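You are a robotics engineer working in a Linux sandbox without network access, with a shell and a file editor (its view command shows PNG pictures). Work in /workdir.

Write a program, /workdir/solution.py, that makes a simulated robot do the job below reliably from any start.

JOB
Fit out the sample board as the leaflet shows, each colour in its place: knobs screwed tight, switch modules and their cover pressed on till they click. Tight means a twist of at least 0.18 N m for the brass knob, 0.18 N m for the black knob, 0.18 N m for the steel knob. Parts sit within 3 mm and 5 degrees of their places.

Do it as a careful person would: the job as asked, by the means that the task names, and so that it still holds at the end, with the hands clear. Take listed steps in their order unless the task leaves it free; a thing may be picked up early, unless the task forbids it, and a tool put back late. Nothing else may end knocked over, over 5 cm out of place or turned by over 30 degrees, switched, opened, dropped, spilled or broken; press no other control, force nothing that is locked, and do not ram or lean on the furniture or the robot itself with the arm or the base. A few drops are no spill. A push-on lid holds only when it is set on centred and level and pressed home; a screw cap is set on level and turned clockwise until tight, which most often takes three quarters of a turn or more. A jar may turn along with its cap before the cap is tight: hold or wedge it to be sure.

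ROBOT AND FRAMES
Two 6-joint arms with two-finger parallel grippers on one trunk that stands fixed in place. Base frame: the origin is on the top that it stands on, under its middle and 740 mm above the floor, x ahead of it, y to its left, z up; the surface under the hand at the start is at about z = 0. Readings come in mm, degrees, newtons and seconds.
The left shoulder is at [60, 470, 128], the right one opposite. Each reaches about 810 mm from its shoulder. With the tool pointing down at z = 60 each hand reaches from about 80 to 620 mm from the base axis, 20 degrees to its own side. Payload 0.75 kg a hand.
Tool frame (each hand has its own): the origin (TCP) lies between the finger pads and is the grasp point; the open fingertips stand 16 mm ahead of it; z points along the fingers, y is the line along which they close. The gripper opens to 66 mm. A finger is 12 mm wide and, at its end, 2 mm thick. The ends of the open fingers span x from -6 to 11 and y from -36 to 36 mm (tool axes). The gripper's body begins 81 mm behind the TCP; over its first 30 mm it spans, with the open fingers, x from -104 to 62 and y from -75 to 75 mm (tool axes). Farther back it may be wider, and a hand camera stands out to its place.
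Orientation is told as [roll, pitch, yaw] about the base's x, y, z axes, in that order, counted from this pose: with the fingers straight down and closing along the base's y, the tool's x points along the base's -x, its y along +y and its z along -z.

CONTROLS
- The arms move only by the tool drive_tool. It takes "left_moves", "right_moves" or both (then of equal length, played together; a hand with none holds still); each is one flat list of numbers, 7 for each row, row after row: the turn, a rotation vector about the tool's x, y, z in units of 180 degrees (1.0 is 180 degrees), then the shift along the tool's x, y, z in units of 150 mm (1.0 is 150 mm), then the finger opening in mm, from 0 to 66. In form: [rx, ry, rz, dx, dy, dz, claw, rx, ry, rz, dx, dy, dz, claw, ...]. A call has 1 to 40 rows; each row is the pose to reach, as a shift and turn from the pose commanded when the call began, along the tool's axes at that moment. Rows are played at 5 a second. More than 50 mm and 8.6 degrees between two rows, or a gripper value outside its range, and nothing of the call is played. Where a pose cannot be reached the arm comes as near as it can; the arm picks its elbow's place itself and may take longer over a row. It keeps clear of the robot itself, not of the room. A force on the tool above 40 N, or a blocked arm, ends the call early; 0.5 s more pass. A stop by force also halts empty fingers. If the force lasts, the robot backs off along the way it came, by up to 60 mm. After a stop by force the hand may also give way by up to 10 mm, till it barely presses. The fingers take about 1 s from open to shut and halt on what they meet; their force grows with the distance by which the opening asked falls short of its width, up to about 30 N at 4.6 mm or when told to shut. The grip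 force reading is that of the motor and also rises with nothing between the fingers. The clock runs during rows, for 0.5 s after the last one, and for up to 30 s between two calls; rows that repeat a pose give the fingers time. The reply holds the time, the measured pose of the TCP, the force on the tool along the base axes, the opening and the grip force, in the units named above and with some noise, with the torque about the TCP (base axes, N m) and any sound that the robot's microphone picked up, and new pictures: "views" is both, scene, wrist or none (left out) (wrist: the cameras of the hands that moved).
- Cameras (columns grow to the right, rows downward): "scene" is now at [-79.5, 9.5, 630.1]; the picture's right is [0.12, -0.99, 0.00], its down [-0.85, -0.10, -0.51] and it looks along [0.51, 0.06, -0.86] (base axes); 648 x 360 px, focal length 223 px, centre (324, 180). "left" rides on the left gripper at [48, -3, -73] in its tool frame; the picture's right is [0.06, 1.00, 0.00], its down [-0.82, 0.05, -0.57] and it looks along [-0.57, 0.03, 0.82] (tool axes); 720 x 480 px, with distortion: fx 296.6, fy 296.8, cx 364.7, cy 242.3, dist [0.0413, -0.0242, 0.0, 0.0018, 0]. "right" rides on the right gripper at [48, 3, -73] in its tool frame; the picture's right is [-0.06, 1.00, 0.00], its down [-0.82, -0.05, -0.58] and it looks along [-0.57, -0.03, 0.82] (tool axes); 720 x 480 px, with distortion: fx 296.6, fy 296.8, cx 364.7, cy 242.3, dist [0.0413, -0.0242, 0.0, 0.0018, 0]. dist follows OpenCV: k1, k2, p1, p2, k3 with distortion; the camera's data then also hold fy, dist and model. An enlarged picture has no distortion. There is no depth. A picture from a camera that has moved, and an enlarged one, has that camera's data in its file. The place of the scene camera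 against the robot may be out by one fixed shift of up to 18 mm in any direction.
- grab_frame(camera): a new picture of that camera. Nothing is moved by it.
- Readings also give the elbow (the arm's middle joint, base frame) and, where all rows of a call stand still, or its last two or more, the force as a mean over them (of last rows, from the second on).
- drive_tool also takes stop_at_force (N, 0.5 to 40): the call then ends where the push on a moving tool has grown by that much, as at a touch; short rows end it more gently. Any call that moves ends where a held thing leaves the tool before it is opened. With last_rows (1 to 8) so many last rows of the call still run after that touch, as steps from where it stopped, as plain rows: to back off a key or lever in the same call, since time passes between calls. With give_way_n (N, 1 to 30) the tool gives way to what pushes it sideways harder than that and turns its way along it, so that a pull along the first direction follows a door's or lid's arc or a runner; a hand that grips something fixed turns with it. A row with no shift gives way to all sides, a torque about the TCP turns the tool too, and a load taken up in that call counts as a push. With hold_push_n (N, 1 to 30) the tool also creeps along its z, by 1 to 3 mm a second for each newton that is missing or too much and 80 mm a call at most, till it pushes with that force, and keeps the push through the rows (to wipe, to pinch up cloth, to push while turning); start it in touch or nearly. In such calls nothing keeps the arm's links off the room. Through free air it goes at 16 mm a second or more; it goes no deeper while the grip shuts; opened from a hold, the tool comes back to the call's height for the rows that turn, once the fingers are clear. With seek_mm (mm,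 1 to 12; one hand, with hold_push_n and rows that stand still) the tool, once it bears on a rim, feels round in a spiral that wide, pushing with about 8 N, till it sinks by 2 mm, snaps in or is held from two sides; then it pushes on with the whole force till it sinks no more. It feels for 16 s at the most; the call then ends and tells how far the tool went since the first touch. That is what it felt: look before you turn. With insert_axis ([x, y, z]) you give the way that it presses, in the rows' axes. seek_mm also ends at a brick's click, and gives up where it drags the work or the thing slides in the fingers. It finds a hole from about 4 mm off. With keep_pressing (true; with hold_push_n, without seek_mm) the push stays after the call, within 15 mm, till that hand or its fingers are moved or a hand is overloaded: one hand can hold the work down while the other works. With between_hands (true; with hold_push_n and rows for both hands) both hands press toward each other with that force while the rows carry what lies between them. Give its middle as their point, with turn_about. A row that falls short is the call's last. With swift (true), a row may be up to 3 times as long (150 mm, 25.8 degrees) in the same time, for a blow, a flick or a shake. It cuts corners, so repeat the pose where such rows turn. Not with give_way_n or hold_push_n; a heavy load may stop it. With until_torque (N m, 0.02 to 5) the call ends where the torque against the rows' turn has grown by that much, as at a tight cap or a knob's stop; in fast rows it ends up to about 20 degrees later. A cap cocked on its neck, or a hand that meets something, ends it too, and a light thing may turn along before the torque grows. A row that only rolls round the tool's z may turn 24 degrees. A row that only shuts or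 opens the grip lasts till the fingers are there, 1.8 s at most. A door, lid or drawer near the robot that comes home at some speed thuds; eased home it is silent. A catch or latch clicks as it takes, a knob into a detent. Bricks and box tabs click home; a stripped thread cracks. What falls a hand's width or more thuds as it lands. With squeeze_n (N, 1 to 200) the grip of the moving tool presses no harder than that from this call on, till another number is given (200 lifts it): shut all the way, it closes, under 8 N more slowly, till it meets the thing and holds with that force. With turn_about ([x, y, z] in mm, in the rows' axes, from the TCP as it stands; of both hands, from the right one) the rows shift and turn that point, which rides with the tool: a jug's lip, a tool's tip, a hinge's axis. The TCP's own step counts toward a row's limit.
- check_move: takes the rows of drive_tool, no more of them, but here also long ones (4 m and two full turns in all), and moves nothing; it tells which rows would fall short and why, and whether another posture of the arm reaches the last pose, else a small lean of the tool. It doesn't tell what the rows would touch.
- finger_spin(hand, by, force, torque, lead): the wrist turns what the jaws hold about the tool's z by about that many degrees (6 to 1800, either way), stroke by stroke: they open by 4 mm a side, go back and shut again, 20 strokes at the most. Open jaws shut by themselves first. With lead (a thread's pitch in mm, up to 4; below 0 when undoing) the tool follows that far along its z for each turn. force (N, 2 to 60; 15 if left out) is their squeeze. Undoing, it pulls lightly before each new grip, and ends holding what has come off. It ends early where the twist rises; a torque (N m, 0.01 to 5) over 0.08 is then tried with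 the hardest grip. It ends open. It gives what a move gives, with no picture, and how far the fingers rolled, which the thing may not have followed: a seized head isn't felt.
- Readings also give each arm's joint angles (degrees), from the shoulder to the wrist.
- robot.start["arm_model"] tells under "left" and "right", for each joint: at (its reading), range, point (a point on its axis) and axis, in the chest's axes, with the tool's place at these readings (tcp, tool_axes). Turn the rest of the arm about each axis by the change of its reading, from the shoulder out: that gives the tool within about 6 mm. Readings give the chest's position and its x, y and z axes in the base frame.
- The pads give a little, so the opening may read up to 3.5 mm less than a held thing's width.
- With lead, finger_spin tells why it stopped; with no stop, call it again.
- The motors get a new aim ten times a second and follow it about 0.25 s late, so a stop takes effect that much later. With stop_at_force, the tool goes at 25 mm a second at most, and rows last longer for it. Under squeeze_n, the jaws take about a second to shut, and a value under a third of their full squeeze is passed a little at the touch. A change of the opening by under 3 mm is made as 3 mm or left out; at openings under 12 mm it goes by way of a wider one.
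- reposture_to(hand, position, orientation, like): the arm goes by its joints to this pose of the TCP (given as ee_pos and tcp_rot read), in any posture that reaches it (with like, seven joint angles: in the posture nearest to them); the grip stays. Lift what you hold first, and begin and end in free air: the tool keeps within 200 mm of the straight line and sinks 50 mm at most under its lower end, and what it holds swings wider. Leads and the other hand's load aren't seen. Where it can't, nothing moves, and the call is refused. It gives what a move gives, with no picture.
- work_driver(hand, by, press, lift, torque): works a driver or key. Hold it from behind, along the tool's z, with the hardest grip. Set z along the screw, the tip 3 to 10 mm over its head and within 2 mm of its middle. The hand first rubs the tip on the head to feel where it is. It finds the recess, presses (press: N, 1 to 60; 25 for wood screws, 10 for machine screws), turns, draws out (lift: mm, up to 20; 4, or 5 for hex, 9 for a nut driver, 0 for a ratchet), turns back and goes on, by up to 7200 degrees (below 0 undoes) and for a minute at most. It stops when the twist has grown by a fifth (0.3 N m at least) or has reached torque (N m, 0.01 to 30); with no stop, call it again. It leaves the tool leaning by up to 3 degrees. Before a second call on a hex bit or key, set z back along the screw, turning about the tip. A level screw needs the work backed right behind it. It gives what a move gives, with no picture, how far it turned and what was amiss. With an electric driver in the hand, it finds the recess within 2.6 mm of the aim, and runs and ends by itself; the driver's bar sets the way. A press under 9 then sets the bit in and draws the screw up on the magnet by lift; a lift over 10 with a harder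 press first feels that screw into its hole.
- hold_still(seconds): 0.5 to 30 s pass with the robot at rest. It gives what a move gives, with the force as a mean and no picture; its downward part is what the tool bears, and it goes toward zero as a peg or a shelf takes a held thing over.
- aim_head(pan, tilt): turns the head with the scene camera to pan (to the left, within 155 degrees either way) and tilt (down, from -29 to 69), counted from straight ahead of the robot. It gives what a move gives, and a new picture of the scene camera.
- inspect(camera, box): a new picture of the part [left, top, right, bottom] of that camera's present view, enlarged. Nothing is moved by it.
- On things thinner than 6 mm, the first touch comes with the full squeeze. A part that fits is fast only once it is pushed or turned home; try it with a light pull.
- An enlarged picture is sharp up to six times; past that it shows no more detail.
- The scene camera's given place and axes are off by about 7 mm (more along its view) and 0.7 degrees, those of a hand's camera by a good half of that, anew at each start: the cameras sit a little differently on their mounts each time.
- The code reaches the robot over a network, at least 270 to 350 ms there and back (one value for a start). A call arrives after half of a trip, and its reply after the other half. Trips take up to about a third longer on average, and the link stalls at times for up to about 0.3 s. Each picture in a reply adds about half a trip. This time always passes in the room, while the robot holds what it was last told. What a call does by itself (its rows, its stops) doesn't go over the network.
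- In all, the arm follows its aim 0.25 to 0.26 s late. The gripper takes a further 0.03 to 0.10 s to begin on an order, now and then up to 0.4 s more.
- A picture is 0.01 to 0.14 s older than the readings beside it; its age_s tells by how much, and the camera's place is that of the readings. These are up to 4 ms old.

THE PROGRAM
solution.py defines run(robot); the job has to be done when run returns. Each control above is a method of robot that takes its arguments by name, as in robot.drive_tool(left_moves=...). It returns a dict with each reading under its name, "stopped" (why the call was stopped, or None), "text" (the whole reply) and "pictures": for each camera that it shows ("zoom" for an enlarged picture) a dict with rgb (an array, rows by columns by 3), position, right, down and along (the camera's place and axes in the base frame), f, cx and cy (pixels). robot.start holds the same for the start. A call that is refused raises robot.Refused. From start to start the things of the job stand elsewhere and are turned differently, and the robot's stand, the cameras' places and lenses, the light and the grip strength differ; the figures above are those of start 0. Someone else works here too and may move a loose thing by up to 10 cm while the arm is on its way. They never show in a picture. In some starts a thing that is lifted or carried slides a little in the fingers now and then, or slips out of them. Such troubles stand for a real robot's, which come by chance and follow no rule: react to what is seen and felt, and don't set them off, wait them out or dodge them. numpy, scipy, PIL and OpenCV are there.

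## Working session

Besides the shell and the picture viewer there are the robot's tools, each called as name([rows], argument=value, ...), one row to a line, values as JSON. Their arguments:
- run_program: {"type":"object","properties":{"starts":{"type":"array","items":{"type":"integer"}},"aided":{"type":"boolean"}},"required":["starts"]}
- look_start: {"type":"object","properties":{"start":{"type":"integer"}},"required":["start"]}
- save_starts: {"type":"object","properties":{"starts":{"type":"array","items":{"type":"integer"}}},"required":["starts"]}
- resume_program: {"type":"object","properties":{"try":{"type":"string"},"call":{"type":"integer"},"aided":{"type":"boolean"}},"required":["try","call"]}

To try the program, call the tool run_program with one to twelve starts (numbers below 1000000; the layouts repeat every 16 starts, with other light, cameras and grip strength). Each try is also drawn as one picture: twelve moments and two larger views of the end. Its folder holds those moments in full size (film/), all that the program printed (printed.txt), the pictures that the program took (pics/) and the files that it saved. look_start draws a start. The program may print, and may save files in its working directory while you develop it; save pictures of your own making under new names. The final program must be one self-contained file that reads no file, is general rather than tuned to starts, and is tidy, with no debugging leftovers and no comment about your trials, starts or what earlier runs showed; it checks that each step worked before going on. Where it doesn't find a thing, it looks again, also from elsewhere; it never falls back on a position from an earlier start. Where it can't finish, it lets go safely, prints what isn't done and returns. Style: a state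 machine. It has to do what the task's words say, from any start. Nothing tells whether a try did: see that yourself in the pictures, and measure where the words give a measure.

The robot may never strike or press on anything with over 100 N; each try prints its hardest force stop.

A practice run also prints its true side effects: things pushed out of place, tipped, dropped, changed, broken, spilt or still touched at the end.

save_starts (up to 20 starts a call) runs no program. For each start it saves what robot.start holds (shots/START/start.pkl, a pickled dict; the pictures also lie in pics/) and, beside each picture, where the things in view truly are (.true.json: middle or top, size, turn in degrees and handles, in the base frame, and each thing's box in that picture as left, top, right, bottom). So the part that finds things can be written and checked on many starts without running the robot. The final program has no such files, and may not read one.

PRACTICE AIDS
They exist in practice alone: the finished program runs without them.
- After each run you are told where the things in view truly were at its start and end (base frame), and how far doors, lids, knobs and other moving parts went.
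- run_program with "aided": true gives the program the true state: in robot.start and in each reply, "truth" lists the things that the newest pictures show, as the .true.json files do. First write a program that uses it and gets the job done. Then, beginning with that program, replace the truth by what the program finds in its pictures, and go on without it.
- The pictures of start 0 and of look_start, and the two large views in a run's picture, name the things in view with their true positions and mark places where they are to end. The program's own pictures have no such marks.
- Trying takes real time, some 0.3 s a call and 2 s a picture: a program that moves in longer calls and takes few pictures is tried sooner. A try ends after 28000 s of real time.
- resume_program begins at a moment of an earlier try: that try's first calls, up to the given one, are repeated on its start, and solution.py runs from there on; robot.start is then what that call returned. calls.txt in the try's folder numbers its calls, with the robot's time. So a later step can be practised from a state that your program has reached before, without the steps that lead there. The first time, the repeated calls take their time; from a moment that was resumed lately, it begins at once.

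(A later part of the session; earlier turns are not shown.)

```bash
cd /workdir; cat src/c_view.py src/d_survey.py src/e_parts.py
```

```text
# ---------------------------------------------------------------------------------------------
# Pictures, and fitting shapes to them
# ---------------------------------------------------------------------------------------------

def camera_pose(picture):
    left, _, right = np.linalg.svd(np.array([picture["right"], picture["down"], picture["along"]]).T)
    return frame(left @ right, picture["position"])


def sample(image, pixels):
    flat = np.clip(pixels.reshape(-1, pixels.shape[-2], 2), -9, 9000).astype(np.float32)
    values = [cv2.remap(image, rows, None, cv2.INTER_LINEAR, borderMode=cv2.BORDER_REPLICATE)
              for rows in np.split(flat, range(30000, len(flat), 30000))]
    return np.concatenate(values).reshape(pixels.shape[:-1] + image.shape[2:])


class View:
    """A picture, the pose of its camera, and what blocks its sight."""

    def __init__(self, picture, pose):
        self.rgb = np.asarray(picture["rgb"])
        self.smooth = cv2.GaussianBlur(self.rgb.astype(np.float32), (0, 0), 0.8)
        self.focal = np.array([picture["f"], picture.get("fy") or picture["f"]], float)
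        self.centre = np.array([picture["cx"], picture["cy"]]) - 0.5
        self.dist = picture.get("dist")
        self.pose = pose
        self.open = np.zeros(self.rgb.shape[:2], np.float32)
        self.open[4:-4, 4:-4] = 1
        self.ridge_maps = {}

    @property
    def eye(self):
        return self.pose[:3, 3]

    def pixels(self, points):
        """Where points show; those out of the field of view land far outside the picture."""
        local = (points - self.eye) @ self.pose[:3, :3]
        depth = np.maximum(local[..., 2], 1.0)
        x, y = local[..., 0] / depth, local[..., 1] / depth
        if self.dist is not None:
            k1, k2, p1, p2, k3 = self.dist
            square = np.minimum(x * x + y * y, 2.6)
            gain = 1 + square * (k1 + square * (k2 + square * k3))
            x, y = (x * gain + 2 * p1 * x * y + p2 * (square + 2 * x * x),
                    y * gain + p1 * (square + 2 * y * y) + 2 * p2 * x * y)
        return np.where(local[..., 2:] > 5, np.stack([x, y], -1) * self.focal + self.centre, -5000.0)

    def shows(self, points):
        return sample(self.open, self.pixels(points)) > 0.99

    def normals(self, edges):
        """Pixels of the edge points, with unit vectors along the edges and outward across them."""
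        at = self.pixels(edges.point)
        along = unit(self.pixels(edges.point + 0.3 * edges.along) - at)
        across = along[:, ::-1] * [-1, 1]
        outward = ((self.pixels(edges.point + 0.3 * edges.outward) - at) * across).sum(1)
        return at, along, across * np.where(outward < 0, -1, 1)[:, None]

    def visible(self, edges, blocks=()):
        sight = unit(self.eye - edges.point)
        seen = np.maximum((sight * edges.face_a).sum(1), (sight * edges.face_b).sum(1)) > 0.06
        seen &= self.shows(edges.point)
        for block in blocks:
            seen &= ~block.hides(self.eye, edges.point)
        return seen

    def ridges(self, blur):
        if blur not in self.ridge_maps:
            self.ridge_maps[blur] = ridge_map(self.smooth, blur, self.open)
        return self.ridge_maps[blur]


def ridge_map(image, blur, valid):
    """Edge strength times the cosine and sine of twice the edge's direction: texture cancels in it."""
    scale = (image.mean(2, keepdims=True) + 40) * 8
    dx, dy = cv2.Sobel(image, cv2.CV_32F, 1, 0) / scale, cv2.Sobel(image, cv2.CV_32F, 0, 1) / scale
    xx, yy, xy = (dx * dx).sum(2), (dy * dy).sum(2), (dx * dy).sum(2)
    field = np.dstack([xx - yy, 2 * xy]) * (valid / (xx + yy + 0.04 ** 2))[..., None]
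    return cv2.GaussianBlur(field.astype(np.float32), (0, 0), blur)


def edge_scores(view, edges, pose, moves, blur, blocks=()):
    """How well the edges fit the picture at pose @ move, for each (x, y, z, yaw) in moves."""
    scores = np.zeros(len(moves))
    for yaw in np.unique(moves[:, 3]):
        chosen = moves[:, 3] == yaw
        placed = edges.moved(pose @ planar(0, 0, 0, yaw))
        sight = unit(view.eye - placed.point)
        facing = np.maximum((sight * placed.face_a).sum(1), (sight * placed.face_b).sum(1)) > 0.06
        for block in blocks:
            facing &= ~block.hides(view.eye, placed.point)
        placed = placed.only(np.flatnonzero(facing)[::1 + facing.sum() // 160])
        if len(placed.point):
            across = view.normals(placed)[2]
            double = np.stack([across[:, 0] ** 2 - across[:, 1] ** 2, 2 * across[:, 0] * across[:, 1]], 1)
            points = placed.point + (moves[chosen, :3] @ pose[:3, :3].T)[:, None]
            scores[chosen] = (sample(view.ridges(blur), view.pixels(points)) * double).sum(2).mean(1)
    return scores


def search(view, edges, pose, moves, blur, keep=3, blocks=(), bonus=0.0):
    """The best few poses among pose @ move that differ from each other."""
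    scores = edge_scores(view, edges, pose, moves, blur, blocks) + bonus
    radius = np.linalg.norm(edges.point[:, :2], axis=1).mean()
    spots = moves * [1, 1, 0.3, math.radians(radius)]
    apart = 2.5 * blur * np.linalg.norm(pose[:3, 3] - view.eye) / view.focal[0]
    best = []
    while len(best) < keep and scores.max() > -9:
        index = scores.argmax()
        best.append(pose @ planar(*moves[index]))
        scores[np.linalg.norm(spots - spots[index], axis=1) < apart] = -9
    return best


def match(view, edges, reach):
    """Looks across each edge point for the picture's edge. Gives its pixel, the way across, and if one was found."""
    at, along, across = view.normals(edges)
    steps = np.arange(-reach - 1.5, reach + 1.6, 0.5)
    line_pixels = at[:, None] + across[:, None] * steps[:, None]
    profile = np.mean([sample(view.smooth, line_pixels + side * along[:, None]) for side in (-3, -1.5, 0, 1.5, 3)], 0)
    change = profile[:, 2:] - profile[:, :-2]
    level = profile.mean((1, 2))[:, None] + 40
    warmth = (profile[..., 0] - profile[..., 2]) / (profile.sum(2) + 60)
    responses = [np.linalg.norm(change, axis=2) / level, 1.7 * change.mean(2) / level, -1.7 * change.mean(2) / level,
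                 3.0 * (warmth[:, :-2] - warmth[:, 2:])]
    response = np.choose(edges.contrast[:, None], responses)
    steps = steps[1:-1]
    before, peak, after = response[:, :-2], response[:, 1:-1], response[:, 2:]
    merit = np.sqrt(np.clip(peak, 0, 0.5)) * np.exp(-0.5 * (steps[1:-1] / reach) ** 2)
    merit *= (peak >= before) & (peak >= after) & (peak > 0.025)
    rows, index = np.arange(len(at)), merit.argmax(1)
    a, b, c = before[rows, index], peak[rows, index], after[rows, index]
    step = steps[1:-1][index] + 0.25 * np.clip((a - c) / np.minimum(a - 2 * b + c, -1e-9), -2, 2)
    return at + across * step[:, None], across, merit[rows, index] > 0, b


class Fit:
    """A fitted pose; support is the share of the visible edge points that the picture bears out."""

    def __init__(self, pose, support=0.0, count=0, information=None, strength=0.0):
        self.pose, self.support, self.count, self.strength = pose, support, count, strength
        self.information = np.zeros((6, 6)) if information is None else information

    def spread(self, sigma):
        return np.sqrt(np.diag(np.linalg.inv(self.information + np.diag(1 / np.square(sigma)))))


def refine(views, edges, pose, prior, sigma, reaches=(5, 3, 2, 1.5), blocks=()):
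    """Pulls the edges (one set, or a list with a set for each view) onto the pictures.

    sigma tells how far, in its own axes, the pose may be from prior.
    """
    stiffness = np.diag(1 / np.square(sigma))
    for reach in reaches:
        pairs = []
        for view, shown in zip(views, edges if isinstance(edges, list) else [edges] * len(views)):
            placed = shown.moved(pose)
            seen = view.visible(placed, blocks)
            if seen.any():
                pairs.append((view, shown.only(seen), *match(view, placed.only(seen), reach)))
        if not pairs or sum(pair[4].sum() for pair in pairs) < 8:
            return Fit(pose)
        found, strength = (np.concatenate([pair[i] for pair in pairs]) for i in (4, 5))
        variance = np.concatenate([point_variance(pair[0], pair[1], pose) for pair in pairs])

        def errors(trial):
            return np.concatenate([((view.pixels(carry(trial, part.point)) - at) * across).sum(1)
                                   for view, part, at, across, _, _ in pairs])

        error = errors(pose)
        slope = np.stack([(errors(pose @ twist(0.05 * axis)) - error) / 0.05 for axis in np.eye(6)], 1)
        drift, step = untwist(inverse(prior) @ pose), np.zeros(6)
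        for width in (reach, reach / 2, reach / 3, reach / 3):
            weight = found / variance / (1 + ((error + slope @ step) / max(width, 0.7)) ** 2)
            information = slope.T @ (slope * weight[:, None])
            step = -np.linalg.solve(information + stiffness, slope.T @ (weight * error) + stiffness @ drift)
        pose = pose @ twist(step)
    slack = np.concatenate([slack_pixels(pair[0], pair[1], pose) for pair in pairs])
    good = found & (np.abs(error + slope @ step) < 1.0 + slack)
    return Fit(pose, good.mean(), good.sum(), information, (good * np.sqrt(np.clip(strength, 0, 0.3) / 0.3)).mean())


def slack_pixels(view, edges, pose):
    return edges.slack * view.focal[0] / np.linalg.norm(carry(pose, edges.point) - view.eye, axis=1)


def point_variance(view, edges, pose):
    """Points of one edge err together, so a long edge counts for less than the sum of its points."""
    return 0.25 + np.bincount(edges.group)[edges.group] * (0.04 + slack_pixels(view, edges, pose) ** 2)


def locate(view, edges, prior, sigma, moves, blur, blocks=(), keep=3):
    """A wide search followed by a fine fit."""
    reaches = (2 * blur, 1.3 * blur, 3, 2, 1.5)
    fits = [refine([view], edges, pose, prior, sigma, reaches, blocks)
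            for pose in search(view, edges, prior, moves, blur, keep, blocks)]
    return max(fits, key=lambda fit: fit.strength)


# ---------------------------------------------------------------------------------------------
# Finding things on the table
# ---------------------------------------------------------------------------------------------

class TableMap:
    """The table as seen from straight above, pieced together from views. Rows run along x, columns along y."""

    STEP = 2.0
    LEVEL = 20.0

    def __init__(self, views, x_range=(-90, 760), y_range=(-620, 620), blocks=()):
        self.views = views
        self.corner = np.array([x_range[0], y_range[0]], float)
        xs, ys = np.arange(*x_range, self.STEP), np.arange(*y_range, self.STEP)
        self.points = grid(xs, ys, [self.LEVEL]).reshape(len(xs), len(ys), 3)
        total, weights, first = 0.0, 1e-6, None
        for view in views:
            at = view.pixels(self.points)
            inside = cv2.distanceTransform(view.open.astype(np.uint8), cv2.DIST_L2, 3)
            weight = np.minimum(sample(inside, at), 25)
            for block in blocks:
                weight *= ~block.hides(view.eye, self.points.reshape(-1, 3)).reshape(weight.shape)
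            colour = sample(view.smooth, at) + 6
            if first is None:
                first = colour, weight
            shared = (weight > 0) & (first[1] > 0) & (first[0].max(2) < 220)
            if shared.sum() > 500:
                colour = colour * np.median(first[0][shared] / colour[shared], 0)
            weight = weight * (view.focal[0] / views[0].focal[0]) ** 4
            total, weights = total + colour * weight[..., None], weights + weight
        self.valid = weights > 0.5
        self.rgb = np.maximum(total / weights[..., None], 1).astype(np.float32)
        self.tone = self.tone_against_table()

    def tone_against_table(self):
        """Lightness, redness and blueness as log ratios to the bare table nearby."""
        log = np.log(self.rgb)
        tone = np.dstack([log.mean(2), log[..., 0] - log[..., 1], log[..., 2] - log[..., 1]])
        middle = self.valid & (np.abs(self.points[..., 1]) < 520) & (np.abs(self.points[..., 0] - 300) < 330)
        table = np.broadcast_to(np.median(tone[middle if middle.any() else self.valid], 0), tone.shape)
        size = tone.shape[1::-1]
        for width in (0.25, 0.18):
            bare = (self.valid & (np.abs(tone - table) < [width, 0.04, 0.04]).all(2))[..., None]
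            stack = np.dstack([np.where(bare, tone, 0) + 0.02 * table, bare + 0.02]).astype(np.float32)
            stack = cv2.GaussianBlur(cv2.resize(stack, None, fx=0.2, fy=0.2, interpolation=cv2.INTER_AREA), (0, 0), 3)
            stack = cv2.resize(stack, size, interpolation=cv2.INTER_LINEAR)
            table = stack[..., :3] / stack[..., 3:]
        return np.where(self.valid[..., None], tone - table, 0).astype(np.float32)

    def at(self, image, points):
        return sample(image, ((points[..., :2] - self.corner) / self.STEP)[..., ::-1])


def stencil(value_at, radius, yaw, step):
    """A square kernel that holds value_at(x, y) of a thing turned by yaw."""
    steps = span(radius, step)
    local = carry(planar(0, 0, 0, -yaw), grid(steps, steps, [0.0]))
    return value_at(local[:, 0], local[:, 1]).reshape(len(steps), -1).astype(np.float32)


def within(x, y, length, width):
    return (np.abs(x) <= length / 2) & (np.abs(y) <= width / 2)


def board_pattern(x, y):
    """Positive on the board's dark face, negative in its pockets and around it."""
    face = within(x, y, *BOARD_SIZE[:2])
    for column in COLUMNS:
        face &= ~within(x - STONE_ROW, y - column, 52, 52) & ~within(x - DOOR_ROW, y - column, 100, 54)
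    rest = within(x, y, BOARD_SIZE[0] + 50, BOARD_SIZE[1] + 50) & ~face
    return face / face.sum() - rest / rest.sum()


def find_board(table, edges, sigma, blocks=()):
    light, red, blue = np.moveaxis(table.tone, 2, 0)
    navy = (np.clip(-light / 0.25, 0, 1) * np.clip((blue - red) / 0.15, 0, 1))[::2, ::2]
    best = (-1, None)
    for yaw in np.arange(-180, 180, 4.0):
        score = cv2.filter2D(navy, -1, stencil(board_pattern, 245, yaw, 2 * table.STEP), borderType=cv2.BORDER_CONSTANT)
        row, column = np.unravel_index(score.argmax(), score.shape)
        if score.max() > best[0]:
            best = score.max(), planar(*table.points[2 * row, 2 * column, :2], 0, yaw)
    overview, close = table.views[0], table.views[1:]
    guess = best[1]
    rough = [refine(close, edges, pose, guess, sigma, (9, 6, 4, 3, 2, 1.5), blocks) for pose in
             search(overview, edges, guess, grid(span(21, 3), span(21, 3), span(2 * sigma[2], 8), span(3, 1.5)), 1.3, 4)]
    return max(rough, key=lambda fit: fit.strength)


def find_leaflet(views, last):
    sigma = [30, 30, 2, 0.3, 0.7, 5]
    if last is not None:
        fit = refine(views[:1], LEAFLET_EDGES, last, last, sigma, (3, 2, 1.5))
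        if fit.support > 0.55:
            return levelled(fit.pose, 0)
    poses = search(views[0], LEAFLET_EDGES, shift(520), grid(span(200, 7), span(210, 7), [0], span(15, 3)), 1.3, 6)
    fit = max((refine(views[:1], LEAFLET_EDGES, pose, pose, sigma, (4, 3, 2, 1.5)) for pose in poses),
              key=lambda found: found.strength)
    return levelled(fit.pose, 0) if fit.support > 0.45 else last


def ramp(value, zero, one):
    return np.clip((value - zero) / (one - zero), 0, 1)


def colour_maps(tone):
    """How well each spot of a table map answers to each finish, from 0 to 1."""
    light, red, blue = np.moveaxis(tone, 2, 0)
    grey = ramp(np.abs(red), 0.11, 0.06) * ramp(np.abs(blue + 0.015), 0.11, 0.07)
    yellow = ramp(-blue, 0.06, 0.11) * ramp(red, -0.07, -0.01) * ramp(red + blue, 0.09, 0.03)
    disc = cv2.getStructuringElement(cv2.MORPH_ELLIPSE, (7, 7))
    upper = cv2.morphologyEx(cv2.morphologyEx(light, cv2.MORPH_CLOSE, disc), cv2.MORPH_OPEN, disc)
    lower = cv2.morphologyEx(cv2.morphologyEx(light, cv2.MORPH_OPEN, disc), cv2.MORPH_CLOSE, disc)
    around = cv2.medianBlur(np.clip(128 + 80 * light, 0, 255).astype(np.uint8), 31) / 80 - 1.6
    maps = {
        "white": grey * ramp(light, 0.15, 0.38),
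        "speckled": ramp(np.hypot(red, blue), 0.3, 0.12) * ramp(upper - lower, 0.08, 0.2),
        "tan": yellow * ramp(light, 0.0, 0.15),
        "gold": yellow,
        "pink": ramp(red, 0.11, 0.18) * ramp(red + blue, 0.0, 0.06) * ramp(light, -0.1, 0.1),
        "blue": ramp(blue - red, 0.06, 0.12) * ramp(light, 0.05, 0.2),
        "green": ramp(-red, 0.06, 0.12) * ramp(-blue, 0.0, 0.05) * ramp(light, -0.5, -0.25),
        "black": ramp(np.minimum(around, 0) - light, 0.2, 0.5) * ramp(red - blue, 0.3, 0.15) * ramp(red, -0.4, -0.25),
    }
    return {name: image.astype(np.float32) for name, image in maps.items()}


def footprint(shape, x, y, margin):
    if shape is KNOB:
        return np.hypot(x, y) <= 12.5 + margin
    return within(x, y, *(shape.size[:2] + 2 * margin))


def face_pattern(shape):
    """Positive on a part's top face, negative on a band around it."""
    def value_at(x, y):
        face, band = footprint(shape, x, y, -1.5), footprint(shape, x, y, 10) & ~footprint(shape, x, y, 2.5)
        if shape is COVER:
            face &= ~within(x, y, 78, 31)
        return face / face.sum() - band / band.sum()
    return value_at


def colour_scores(table, likeness, bare, part, pose, moves):
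    """How much better a part at pose @ move answers to its finish than what lies just outside its silhouette."""
    eye, shape, scores = table.views[0].eye, part.shape, np.zeros(len(moves))
    speckled = part.finish == "speckled"
    local = grid(span(shape.size[0] / 2 + 36, 3), span(shape.size[1] / 2 + 36, 3), [shape.height])
    against = likeness * np.where(bare, 1, 0.4).astype(np.float32)
    for yaw in np.unique(moves[:, 3]):
        chosen, turned = moves[:, 3] == yaw, pose @ planar(0, 0, 0, yaw)
        points, block = carry(turned, local), Block(turned, shape.size)
        behind = eye + 1.5 * (points - eye)
        band = block.hides(eye, behind, 8.0) & ~block.hides(eye, behind, 2.0)
        face = block.hides(eye, behind, -1.0) if speckled else face_pattern(shape)(*local.T[:2]) > 0
        spots = eye + (points - eye) * (eye[2] - table.LEVEL) / (eye[2] - points[:, 2:])
        steps = (moves[chosen, :3] @ pose[:3, :3].T)[:, None]
        scores[chosen] = (np.sqrt(table.at(likeness, spots[face][::2] + steps).mean(1))
                          - 1.3 * table.at(against, spots[band] + steps).mean(1))
    return scores


class Sighting:
    def __init__(self, part, pose, score):
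        self.part, self.pose, self.score = part, pose, score

    def overlaps(self, other, eye):
        top = self.pose[:3, 3] + self.part.shape.height * UP
        return Block(other.pose, other.part.shape.size).hides(eye, (eye + 1.5 * (top - eye))[None], 5.0)[0]


def candidates(table, likeness, shape, count, floor):
    """The best few places on a table map for a shape of some finish that lies at the height floor."""
    radius = math.hypot(*shape.size[:2]) / 2 + 14
    yaws = np.arange(0, min(shape.period, 180) or 1, 7.5)
    scores = np.stack([cv2.filter2D(likeness, -1, stencil(face_pattern(shape), radius, yaw, table.STEP))
                       for yaw in yaws])
    score, eye, found = scores.max(0), table.views[0].eye, []
    while len(found) < count and score.max() > 0.12:
        row, column = np.unravel_index(score.argmax(), score.shape)
        spot = table.points[row, column]
        top = eye + (spot - eye) * (eye[2] - floor - shape.height) / (eye[2] - spot[2])
        found.append(planar(top[0], top[1], floor, yaws[scores[:, row, column].argmax()]))
        score[np.linalg.norm(table.points - spot, axis=2) < 0.8 * shape.size[1]] = 0
    return found


def face_hole(views, pose):
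    """Turns a door's pose by half a turn if its hole is at the other end."""
    def darkness(door):
        middle = grid(span(1.5, 1), span(1.5, 1), [18.0]) + [HOLE_X, 0, 0]
        around = circle(HOLE_X, 18, 7.5, 16, (0, 1), (0, 1)).point
        seeing = [view for view in views if view.shows(carry(door, around)).all()]
        if not seeing:
            return 0.1
        view = max(seeing, key=lambda one: one.focal[0])
        inner, outer = (sample(view.smooth, view.pixels(carry(door, points))).mean(1) for points in (middle, around))
        return 1 - inner.min() / max(np.median(outer), 1)
    return max((pose, pose @ planar(0, 0, 0, 180)), key=darkness)


def clear_of_robot(table):
    flat = table.points[..., :2]
    allowed = table.valid & (np.linalg.norm(flat - POLE, axis=2) > 62) & (np.abs(flat[..., 1]) < 590)
    for shoulder in SHOULDERS.values():
        allowed &= np.linalg.norm(flat - shoulder, axis=2) > 125
        allowed &= ~((flat[..., 0] < 70) & (np.abs(flat[..., 1] - 1.1 * shoulder[1]) < 130))
    return allowed & ~((flat[..., 0] < 20) & (np.abs(flat[..., 1]) < 50))


def sharpest(views, point):
    """The view that shows a point largest and farthest from its border."""
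    def merit(view):
        at = view.pixels(point)
        return view.focal[0] * min(at.min(), (view.rgb.shape[1::-1] - at).min(), 60)
    return max(views, key=merit)


def sight_parts(table, parts, masks, solids, floor=0.0):
    """Finds parts that stand at the height floor. Blocks in masks are blanked out; no part can be inside solids."""
    eye, points = table.views[0].eye, table.points.reshape(-1, 3)
    blank, bare = np.zeros(len(points), bool), clear_of_robot(table).ravel()
    for block in masks:
        blank |= block.hides(eye, eye + 1.5 * (points - eye), 1.5) & (block.distance(points) < 40)
    for block in solids:
        bare &= ~block.hides(eye, eye + 1.035 * (points - eye), 0.0)
    blank, bare = blank.reshape(table.valid.shape), (bare & ~blank).reshape(table.valid.shape)
    maps, offers, cache = colour_maps(table.tone), [], {}
    for part in parts:
        key = part.finish, part.shape
        if key not in cache:
            cache[key] = matches(table, maps[part.finish] * ~blank, bare, part, floor)
        offers += [Sighting(part, pose, score) for pose, score in cache[key]
                   if all(block.distance(pose[:3, 3] + 3 * UP) > 0.3 * part.shape.size[1] for block in solids)]
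    taken = {}
    for offer in sorted(offers, key=lambda one: -one.score):
        if offer.score > 0.85 and offer.part not in taken and not any(
                offer.overlaps(other, eye) or other.overlaps(offer, eye) for other in taken.values()):
            if offer.part.shape is DOOR:
                offer.pose = face_hole(table.views, offer.pose)
            taken[offer.part] = offer
    return taken


def matches(table, likeness, bare, part, floor):
    """Poses and scores of the things on a table map that look most like a part."""
    shape, found = part.shape, []
    moves = grid(span(14, 2), span(14, 2), [0], span(15, 5) if shape.period else [0])
    for rough in candidates(table, likeness * bare, shape, 5 if part.finish == "white" else 3, floor):
        view = sharpest(table.views, rough[:3, 3])
        blur = max(1.0, round(1.3 * view.focal[0] / np.linalg.norm(rough[:3, 3] - view.eye), 1))
        bonus = 0.7 * colour_scores(table, likeness, bare, part, rough, moves)
        for pose in search(view, shape.edges, rough, moves, blur, 2, bonus=bonus):
            fit = refine([view], shape.edges, pose, pose, [2, 2, 0.5, 0.3, 0.3, 4], (2 * blur, 2, 1.5))
            score = colour_scores(table, likeness, bare, part, fit.pose, np.zeros((1, 4)))[0] + 0.5 * fit.strength
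            found.append((levelled(fit.pose, floor), score))
    return found


# ---------------------------------------------------------------------------------------------
# The parts
# ---------------------------------------------------------------------------------------------

class Part:
    """A part, its place in the board's frame, and what is known of where it is."""

    def __init__(self, name, shape, finish, x, y, z):
        self.name, self.shape, self.finish = name, shape, finish
        self.place = shift(x, y, z)
        self.pose = None
        self.placed = False
        self.done = False
        self.failures = 0


def parts_in_order():
    """The parts in the order of the leaflet's steps, each with its place."""
    stones = zip(("marble", "granite", "limestone", "terrazzo"), ("white", "speckled", "tan", "pink"), COLUMNS)
    knobs = zip(("brass", "black", "steel"), ("gold", "black", "white"), COLUMNS)
    return ([Part(f"{name} sample", STONE, finish, STONE_ROW, y, POCKET_FLOOR) for name, finish, y in stones]
            + [Part(f"{finish} door", DOOR, finish, DOOR_ROW, y, POCKET_FLOOR)
               for finish, y in zip(("blue", "white", "green"), COLUMNS)]
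            + [Part(f"{name} knob", KNOB, finish, DOOR_ROW + HOLE_X, y, POCKET_FLOOR + DOOR.height)
               for name, finish, y in knobs]
            + [Part(f"{name} switch module", MODULE, "white", DOOR_ROW + side * MODULE_PITCH / 2, COLUMNS[3],
                    FRAME_TOP - 17) for name, side in (("far", 1), ("near", -1))]
            + [Part("switch cover", COVER, "gold", DOOR_ROW, COLUMNS[3], FRAME_TOP)])
```

```bash
cd /workdir; cat src/f_hand.py src/g_arm.py src/h_plan.py
```

```text
# ---------------------------------------------------------------------------------------------
# The hand's own shape
# ---------------------------------------------------------------------------------------------

FINGERTIP = 16.0
WIDE_OPEN = 66.0


def on_finger(points, opening, side):
    """Points of a finger, given with y outward from its pad, in the hand's frame."""
    return (np.array(points, float) + [0, opening / 2, 0]) * [1, side, 1]


def finger_edges(opening):
    """The outline of both fingers as the hand's camera sees it."""
    outline = [((4.52, 0, 16.07), (-1.69, -0.06, 15.93), (0, 0, 1)),
               ((-1.97, -0.14, 15.95), (-14.98, 3.56, -19.93), (-1, -1, 0)),
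               ((7.99, 1.81, 15.29), (13.34, 13.91, -11.51), (0.5, 1, 0.5))]
    return Edges.join([line(*on_finger([start, end], opening, side), np.multiply(out, [1, side, 1]), -UP, -UP, 0.9,
                            DARK_INSIDE, 0.9) for side in (-1, 1) for start, end, out in outline])


def mask_fingers(view, hand, opening):
    """Marks the part of a hand camera's picture that its fingers fill."""
    outline = [(-18.3, 4.5, -29), (-2, 0, 16), (4.5, 0, 16), (8, 2, 16), (15.3, 18.2, -20), (16, 22, -27)]
    cover = np.zeros(view.open.shape, np.uint8)
    for side in (-1, 1):
        at = view.pixels(carry(hand, on_finger(outline, opening, side)))
        far = [at[-1] + [side * 900, 0], at[-1] + [side * 900, 900], at[0] + 2 * (at[0] - at[1])]
        cv2.fillPoly(cover, [np.vstack([at, far]).round().astype(np.int32)], 1)
    view.open *= 1 - cv2.dilate(cover, np.ones((11, 11), np.uint8))


def fit_mount(pictures, openings, nominal):
    """Where the camera truly sits on the hand, from pictures of the empty fingers."""
    views = [View(picture, nominal) for picture in pictures]
    edges, moves = [finger_edges(opening) for opening in openings], grid(span(9, .6), span(9, .6), span(14, 1), [0])
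    bonus = sum(edge_scores(view, shown, np.eye(4), moves, 3.0) for view, shown in zip(views[1:], edges[1:]))
    fit = max((refine(views, edges, pose, np.eye(4), [6, 6, 8, 0.25, 0.25, 0.25], (8, 5, 3, 2, 1.5))
               for pose in search(views[0], edges[0], np.eye(4), moves, 3.0, 4, bonus=bonus)),
              key=lambda found: found.strength)
    return inverse(fit.pose) @ nominal, fit.support


def finger_points(opening):
    sections = [(16, -2, 5, 2), (8, -5, 8, 5), (0, -8, 10, 9), (-10, -12, 12, 14), (-22, -16, 15, 22),
                (-40, -22, 22, 40), (-60, -25, 25, 42)]
    corners = [(x, y, z) for z, low, high, thick in sections for x in (low, high) for y in (0, thick)]
    return np.vstack([on_finger(corners, opening, side) for side in (-1, 1)])


BODY_POINTS = np.vstack([grid(np.linspace(-104, 62, 6), np.linspace(-75, 75, 5), [-81, -111]),
                         grid([-104, -20, 70], [-60, 0, 60], [-150]), grid([35, 70], [-22, 22], [-62])])


# ---------------------------------------------------------------------------------------------
# The arms
# ---------------------------------------------------------------------------------------------

class Setback(Exception):
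    """A step did not work out."""


class Link:
    """The robot, with its newest readings."""

    def __init__(self, robot):
        self.robot, self.last = robot, robot.start

    def call(self, name, **arguments):
        try:
            reply = getattr(self.robot, name)(**arguments)
        except self.robot.Refused as refusal:
            raise Setback(f"{name} was refused: {refusal}") from refusal
        if "left_ee_pos" in reply:
            self.last = reply
        return reply


def turn_y(angle):
    return twist([0, 0, 0, 0, angle, 0])


def turn_z(angle):
    return planar(0, 0, 0, angle)


class Arm:
    """One arm. Joint values are those that the motors report; hand poses are the true ones on the table.

    The joints are soft and stick, so each is aimed beyond its goal by what friction and weight hold back.
    """

    UPPER, BEND, FOREARM, WRIST, SHOULDER_HEIGHT = 305.92, 11.22, 300.0, 199.75, 128.0
    LOWEST = np.array([-170, -100, 25, -170, -100, -170])
    HIGHEST = np.array([170, 66, 170, 170, 122, 170])
    STIFFNESS = np.array([3900, 3900, 4500, 1400, 1400, 700])  # N mm for each degree
    CLOSE_ENOUGH = np.array([0.02, 0.03, 0.03, 0.12, 0.12, 0.2])
    LEARNING = np.array([0.7, 0.7, 0.7, 0.3, 0.3, 0.4])

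    def __init__(self, link, side):
        self.link, self.side = link, side
        self.sign = 1 if side == "left" else -1
        self.shoulder = np.r_[SHOULDERS[side], self.SHOULDER_HEIGHT]
        self.nominal_mount = inverse(self.reading) @ camera_pose(link.last["pictures"][side])
        self.mount = self.nominal_mount
        self.set_errors(np.zeros(18))
        self.aim, self.way, self.trim = self.joints, np.ones(6), np.zeros((2, 6))
        self.claw = WIDE_OPEN
        self.load, self.held = None, None
        self.lost_aim, self.parked = True, False

    # Kinematics

    def set_errors(self, errors):
        self.errors, self.base, self.tool = errors, twist(errors[6:12]), twist(errors[12:18])

    def chain(self, joints):
        """Pose of the tool, and places of elbow and wrist, of an ideal arm."""
        swing, upper, lower = np.radians([joints[0], joints[1] + self.BEND, joints[1] + joints[2]])
        ahead = np.array([math.cos(swing), math.sin(swing), 0])
        elbow = self.shoulder + self.UPPER * (ahead * math.sin(upper) + UP * math.cos(upper))
        wrist = elbow + self.FOREARM * (ahead * math.sin(lower) + UP * math.cos(lower))
        pose = (turn_z(joints[0]) @ turn_y(joints[1] + joints[2]) @ turn_z(joints[3]) @ turn_y(joints[4])
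                @ turn_z(joints[5]))
        pose[:3, 3] = wrist + self.WRIST * pose[:3, 2]
        return pose, elbow, wrist

    def fold(self, radius, height):
        """Shoulder and elbow angles that bring the wrist there, or as near as it gets."""
        cosine = (radius ** 2 + height ** 2 - self.UPPER ** 2 - self.FOREARM ** 2) / (2 * self.UPPER * self.FOREARM)
        bend = math.acos(np.clip(cosine, -1, 1))
        upper = math.atan2(radius, height) - math.atan2(math.sin(bend), self.UPPER / self.FOREARM + math.cos(bend))
        return math.degrees(upper) - self.BEND, math.degrees(bend) + self.BEND

    def unchain(self, pose):
        x, y, z = pose[:3, 3] - self.WRIST * pose[:3, 2] - self.shoulder
        swing, (shoulder, elbow) = math.degrees(math.atan2(y, x)), self.fold(math.hypot(x, y), z)
        rest = (turn_z(swing) @ turn_y(shoulder + elbow))[:3, :3].T @ pose[:3, :3]
        return np.r_[swing, shoulder, elbow, np.degrees([math.atan2(rest[1, 2], rest[0, 2]), math.acos(rest[2, 2]),
                                                         math.atan2(rest[2, 1], -rest[2, 0])])]

    def hand_at(self, joints):
        return self.base @ self.chain(joints + self.errors[:6])[0] @ self.tool

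    def solve(self, hand):
        """The joint values for a pose of the hand, or None if it is out of reach."""
        ideal = self.unchain(inverse(self.base) @ hand @ inverse(self.tool))
        joints = ideal - self.errors[:6]
        joints[5] = wrap(joints[5])
        inside = (joints >= self.LOWEST).all() and (joints <= self.HIGHEST).all() and ideal[2] > self.BEND + 5
        return joints if inside and abs(joints[3]) < 80 else None

    def need(self, hand):
        joints = self.solve(hand)
        if joints is None:
            raise Setback(f"a pose is out of the {self.side} hand's reach")
        return joints

    def to_polar(self, joints):
        x, y, z = self.chain(joints)[2] - self.shoulder
        return np.array([joints[0], math.hypot(x, y), z, joints[3], joints[1] + joints[2] + joints[4], joints[5]])

    def from_polar(self, polar):
        shoulder, elbow = self.fold(polar[1], polar[2])
        return np.array([polar[0], shoulder, elbow, polar[3], polar[4] - shoulder - elbow, polar[5]])

    # Readings

    @property
    def reading(self):
        last = self.link.last
        turn = Rotation.from_euler("xyz", last[self.side + "_tcp_rot"], degrees=True).as_matrix()
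        return frame(turn, last[self.side + "_ee_pos"]) @ FLIP

    @property
    def joints(self):
        return self.unchain(self.reading)

    @property
    def hand(self):
        return self.hand_at(self.joints)

    @property
    def opening(self):
        return self.link.last[self.side + "_gripper_width"]

    def picture(self):
        return self.link.call("grab_frame", camera=self.side)["pictures"][self.side]

    def look(self):
        self.play([self.aim] * 2)
        view = View(self.picture(), self.hand @ self.mount)
        mask_fingers(view, self.hand, self.opening)
        return view

    # Moving

    def lead(self, joints, way):
        """How far ahead of each joint its aim has to be while it turns one way or the other."""
        reach = self.to_polar(joints)[1] / 1000
        rising = np.array([0.3, 0.14 - 0.97 * reach, -0.1, 0.12, 0.14, 0.33]) + self.trim[0]
        falling = np.array([-0.3, 0.57 - 5.17 * reach, -1.1, -0.12, -0.14, -0.33]) + self.trim[1]
        return np.where(way > 0, rising, np.where(way < 0, falling, (rising + falling) / 2))

    def flex(self, joints, force):
        """The further lead that makes the hand push with a force, given along the base axes."""
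        here = self.chain(joints)[0][:3, 3]
        levers = np.array([self.chain(joints + 0.01 * axis)[0][:3, 3] - here for axis in np.eye(6)]) * 100
        return np.degrees(levers @ force) / self.STIFFNESS

    def rows(self, aims, start):
        origin, rows = inverse(self.chain(start)[0]), []
        for aim in aims:
            move = untwist(origin @ self.chain(aim)[0])
            rows += [float(value) for value in (*move[3:] / 180, *move[:3] / 150, self.claw)]
        return {self.side + "_moves": rows}

    def play(self, aims, **options):
        """Sends aims to the motors, cut into rows that the robot accepts."""
        steps = [self.aim]
        for aim in aims:
            move = offset(self.chain(aim)[0], self.chain(steps[-1])[0])
            count = 1 + int(max(np.linalg.norm(move[:3]) / 45, np.linalg.norm(move[3:]) / 8))
            steps += list(np.linspace(steps[-1], aim, count + 1)[1:])
        self.parked = False
        for chunk in np.array_split(steps[1:], 1 + (len(steps) - 2) // 40):
            reply = self.link.call("drive_tool", views="none", **self.rows(chunk, self.aim), **options)
            self.aim = chunk[-1]
            if reply["stopped"]:
                self.forget_aim()
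                raise Setback(f"the {self.side} arm was stopped: {reply['stopped']}")
        if self.load is not None and self.opening < self.load.shape.size[1] - 6:
            raise Setback(f"the {self.load.name} slipped out")
        return reply

    def forget_aim(self):
        """After a move that the robot ended or steered itself, the aim is known only roughly."""
        self.aim, self.lost_aim = self.joints + self.lead(self.joints, np.zeros(6)), True

    def restore_aim(self):
        """Makes the aim known again by naming a pose outright. Needs free air."""
        if self.lost_aim:
            self.aim = self.joints + self.lead(self.joints, np.zeros(6))
            self.reposture(self.aim, like=self.link.last[self.side + "_joint angles"])

    def reposture(self, joints, **options):
        pose = self.chain(joints)[0]
        angles = Rotation.from_matrix((pose @ FLIP)[:3, :3]).as_euler("xyz", degrees=True)
        reply = self.link.call("reposture_to", hand=self.side, position=pose[:3, 3].tolist(),
                               orientation=angles.tolist(), **options)
        self.aim, self.lost_aim = joints, False
        if reply["stopped"]:
            self.forget_aim()
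            raise Setback(f"the {self.side} arm was stopped: {reply['stopped']}")

    def follow(self, path, push=0.0, rest=2, learn=True):
        """Runs through a path of joint values, pushing down with some force."""
        aims, before = [], self.joints
        moved = np.zeros(6, bool)
        for joints in path:
            turning = np.abs(joints - before) > self.CLOSE_ENOUGH
            self.way = np.where(turning, np.sign(joints - before), self.way)
            before, moved = np.where(turning, joints, before), moved | turning
            aim = joints + self.lead(joints, self.way)
            aims.append(aim + self.flex(joints, -push * UP) if push else np.where(moved, aim, self.aim))
        reply = self.play(aims + aims[-1:] * rest)
        if learn and not push:
            change = self.LEARNING * moved * np.clip(path[-1] - self.joints, -1, 1)
            self.trim = np.clip(self.trim + [change * (self.way > 0), change * (self.way < 0)], -2, 2)
        return reply

    def glide(self, start, end, pace):
        """A path that starts and ends gently and covers pace mm a row at most."""
        first, last = self.to_polar(start), self.to_polar(end)
        change = np.abs(last - first)
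        length = math.hypot(math.radians(change[0]) * max(first[1], last[1]), change[1], change[2]) + 3 * change[3:5].sum()
        turn = abs(last[5] - first[5] - last[0] + first[0]) + change[3:5].sum()
        count = int(max(length / pace, turn / 7)) + 2
        speeds = np.minimum(np.minimum(np.arange(count) + 1, count - np.arange(count)), 2.5)
        return [self.from_polar(first + share * (last - first)) for share in np.cumsum(speeds) / speeds.sum()]

    def move(self, hand, pace=12.0, **options):
        return self.follow(self.glide(self.joints, self.need(hand), pace), **options)

    def settle(self, hand, within_mm, within_degrees=1.0, tries=4, sag=None):
        """Corrects the hand's pose by the readings until the fingertips are close enough to where they belong."""
        tips = shift(z=FINGERTIP + 8)
        for attempt in range(tries + 1):
            error = offset(self.hand @ tips, hand @ tips)
            dbg('   settle', attempt, error, self.need(hand) - self.joints)
            if (math.hypot(*error[:2]) < within_mm and abs(error[2]) < (sag or within_mm)
                    and np.abs(error[3:]).max() < within_degrees):
                return True
            if attempt < tries:
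                self.move(hand, 8.0)
        return False

    def grip(self, opening, rows=4):
        self.claw = float(np.clip(opening, 0, WIDE_OPEN))
        return self.play([self.aim] * rows)

    # Keeping clear

    def gaps(self, path, blocks, opening=None, load=None):
        """For each block, how near the fingers with their load come to it, and how near the rest of the arm."""
        front = finger_points(self.claw if opening is None else opening)
        if load is not None:
            front = np.vstack([front, load])
        hands = [self.hand_at(joints) for joints in path]
        forearms = np.vstack([np.linspace(*self.chain(joints)[1:], 8) for joints in path])
        front, body = (np.vstack([carry(hand, points) for hand in hands]) for points in (front, BODY_POINTS))
        return np.array([[block.distance(front).min(),
                          min(block.distance(body).min(), block.distance(forearms).min() - 45)] for block in blocks])

    def load_points(self):
        if self.load is None:
            return None
        length, width, height = self.load.shape.size
        return carry(self.held, grid(np.linspace(-length / 2, length / 2, 2 + int(length / 14)),
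                                     np.linspace(-width / 2, width / 2, 2 + int(width / 14)), [0, height]))

    def travel(self, end, blocks):
        """Goes to the joint values end on the lowest route that keeps clear of the blocks."""
        start, load = self.joints, self.load_points()
        wanted = np.minimum(np.minimum(self.gaps([start], blocks, load=load), self.gaps([end], blocks, load=load)) - 2,
                            [16, 25])
        first, last = self.to_polar(start), self.to_polar(end)
        best = None
        for drawn_in, rise in sorted(grid([0, 50, 110, 190], [0, 20, 45, 80, 130]).tolist(), key=sum):
            height = max(first[2], last[2]) + rise if rise else None
            stops = [start]
            for polar in (first, last) if rise or drawn_in else ():
                level = height or polar[2]
                radius = min(polar[1], max(first[1], last[1]) - drawn_in, math.sqrt(590 ** 2 - level ** 2))
                stops.append(self.from_polar(np.r_[polar[0], max(radius, min(polar[1], 230)), level, polar[3:]]))
            stops.append(end)
            legs = [(a, b) for a, b in zip(stops, stops[1:]) if np.abs(a - b).max() > 0.05] or [(start, end)]
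            probe = [joints for a, b in legs for joints in self.glide(a, b, 15)]
            short = (wanted - self.gaps(probe, blocks, load=load)).max()
            if best is None or short < best[0]:
                best = short, legs
            if short <= 0:
                break
        dbg('  travel', self.side, 'short', best[0], len(best[1]), drawn_in, rise)
        if best[0] > 12:
            raise Setback(f"no clear route for the {self.side} hand")
        pace = 34 if load is None else 24
        self.follow([joints for a, b in best[1] for joints in self.glide(a, b, pace)])

    def accepts(self, path):
        """Whether the robot itself finds these joint values in reach, one after the other."""
        return "fall short" not in self.link.call("check_move", **self.rows(path, self.aim))["text"]


# ---------------------------------------------------------------------------------------------
# Choosing grasps
# ---------------------------------------------------------------------------------------------

HOVER = 45.0
TABLE_BLOCK = Block(shift(300, 0, -100), (3000, 3000, 100))
POLE_BLOCKS = [Block(shift(*POLE), (108, 108, 12)), Block(shift(*POLE), (76, 76, 60)),
               Block(shift(*POLE) @ turn_y(-9), (50, 50, 600))]
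BASE_BLOCKS = [Block(planar(*shoulder, 0, yaw), size) for shoulder in SHOULDERS.values() for yaw in (0, 45, 90, 135)
               for size in ((215, 89, 20), (140, 58, 105))]


def upright_grip(shape):
    """The hand's pose in a part's frame when it holds the part from straight above."""
    return shift(z=shape.height - shape.grip_depth + FINGERTIP) @ FLIP


class Grasp:
    """A way to take a part: the hand's pose in the part's frame, after the part's frame is turned by spin."""

    def __init__(self, arm, shape, spin, lean, opening):
        self.arm, self.spin, self.lean, self.opening = arm, spin, lean, opening
        tips = shift(z=shape.height - shape.grip_depth)
        self.grip = tips @ twist([0, 0, 0, *lean, 0]) @ inverse(tips) @ upright_grip(shape)
        self.leaning = any(lean)

    def hand(self, pose, back=0.0):
        return pose @ turn_z(self.spin) @ self.grip @ shift(z=-back)


def awkwardness(arm, hands, opening, blocks):
    """How tight or strained a straight approach is; None if it cannot be done."""
    path = [arm.solve(hand) for hand in hands]
    if any(joints is None for joints in path) or np.ptp([joints[5] for joints in path]) > 90:
        return None
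    near = [block for block in blocks if block.distance(hands[0][:3, 3]) < 330]
    gaps = arm.gaps(path, near + [TABLE_BLOCK], opening)
    fingers, body = gaps[:-1, 0].min(initial=99), gaps[:, 1].min()
    if fingers < 0.5 or body < 6 or gaps[-1, 0] < 1:
        return None
    stretch = max(0.0, 42 - min(joints[2] for joints in path))
    wound = max(0.0, abs(path[0][5]) - 150)
    return 3 * max(0.0, 7 - fingers) + 0.7 * max(0.0, 30 - body) + 0.5 * stretch + 0.4 * wound


def ranked_grasps(arm, shape, pose, blocks, may_lean):
    """The grasps that an arm can make on a part, with their costs, the best first."""
    spins = {STONE: range(0, 360, 90), KNOB: range(0, 360, 20)}.get(shape, (0, 180))
    sideways = 4.0 if shape is COVER else 8.0
    leans = [(0, 0)]
    if may_lean:
        leans = [(roll, pitch) for roll in ((0,) if shape is KNOB else (-sideways, 0, sideways))
                 for pitch in (-30, -20, -10, 0, 10, 20, 30) if roll or pitch]
    found = []
    for spin in spins:
        for lean in leans:
            for spare, penalty in ((16, 0), (9, 6)):
                grasp = Grasp(arm, shape, spin, lean, min(shape.size[1] + spare, WIDE_OPEN))
                cost = awkwardness(arm, [grasp.hand(pose, back) for back in (0, 15, HOVER)], grasp.opening, blocks)
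                if cost is not None:
                    heading = abs(wrap(yaw_of(pose) + spin))
                    found.append((cost + penalty + 1.5 * abs(lean[0]) + 0.4 * abs(lean[1]) + heading / 60, grasp))
                    if cost == 0:
                        break
    return sorted(found, key=lambda pair: pair[0])
```

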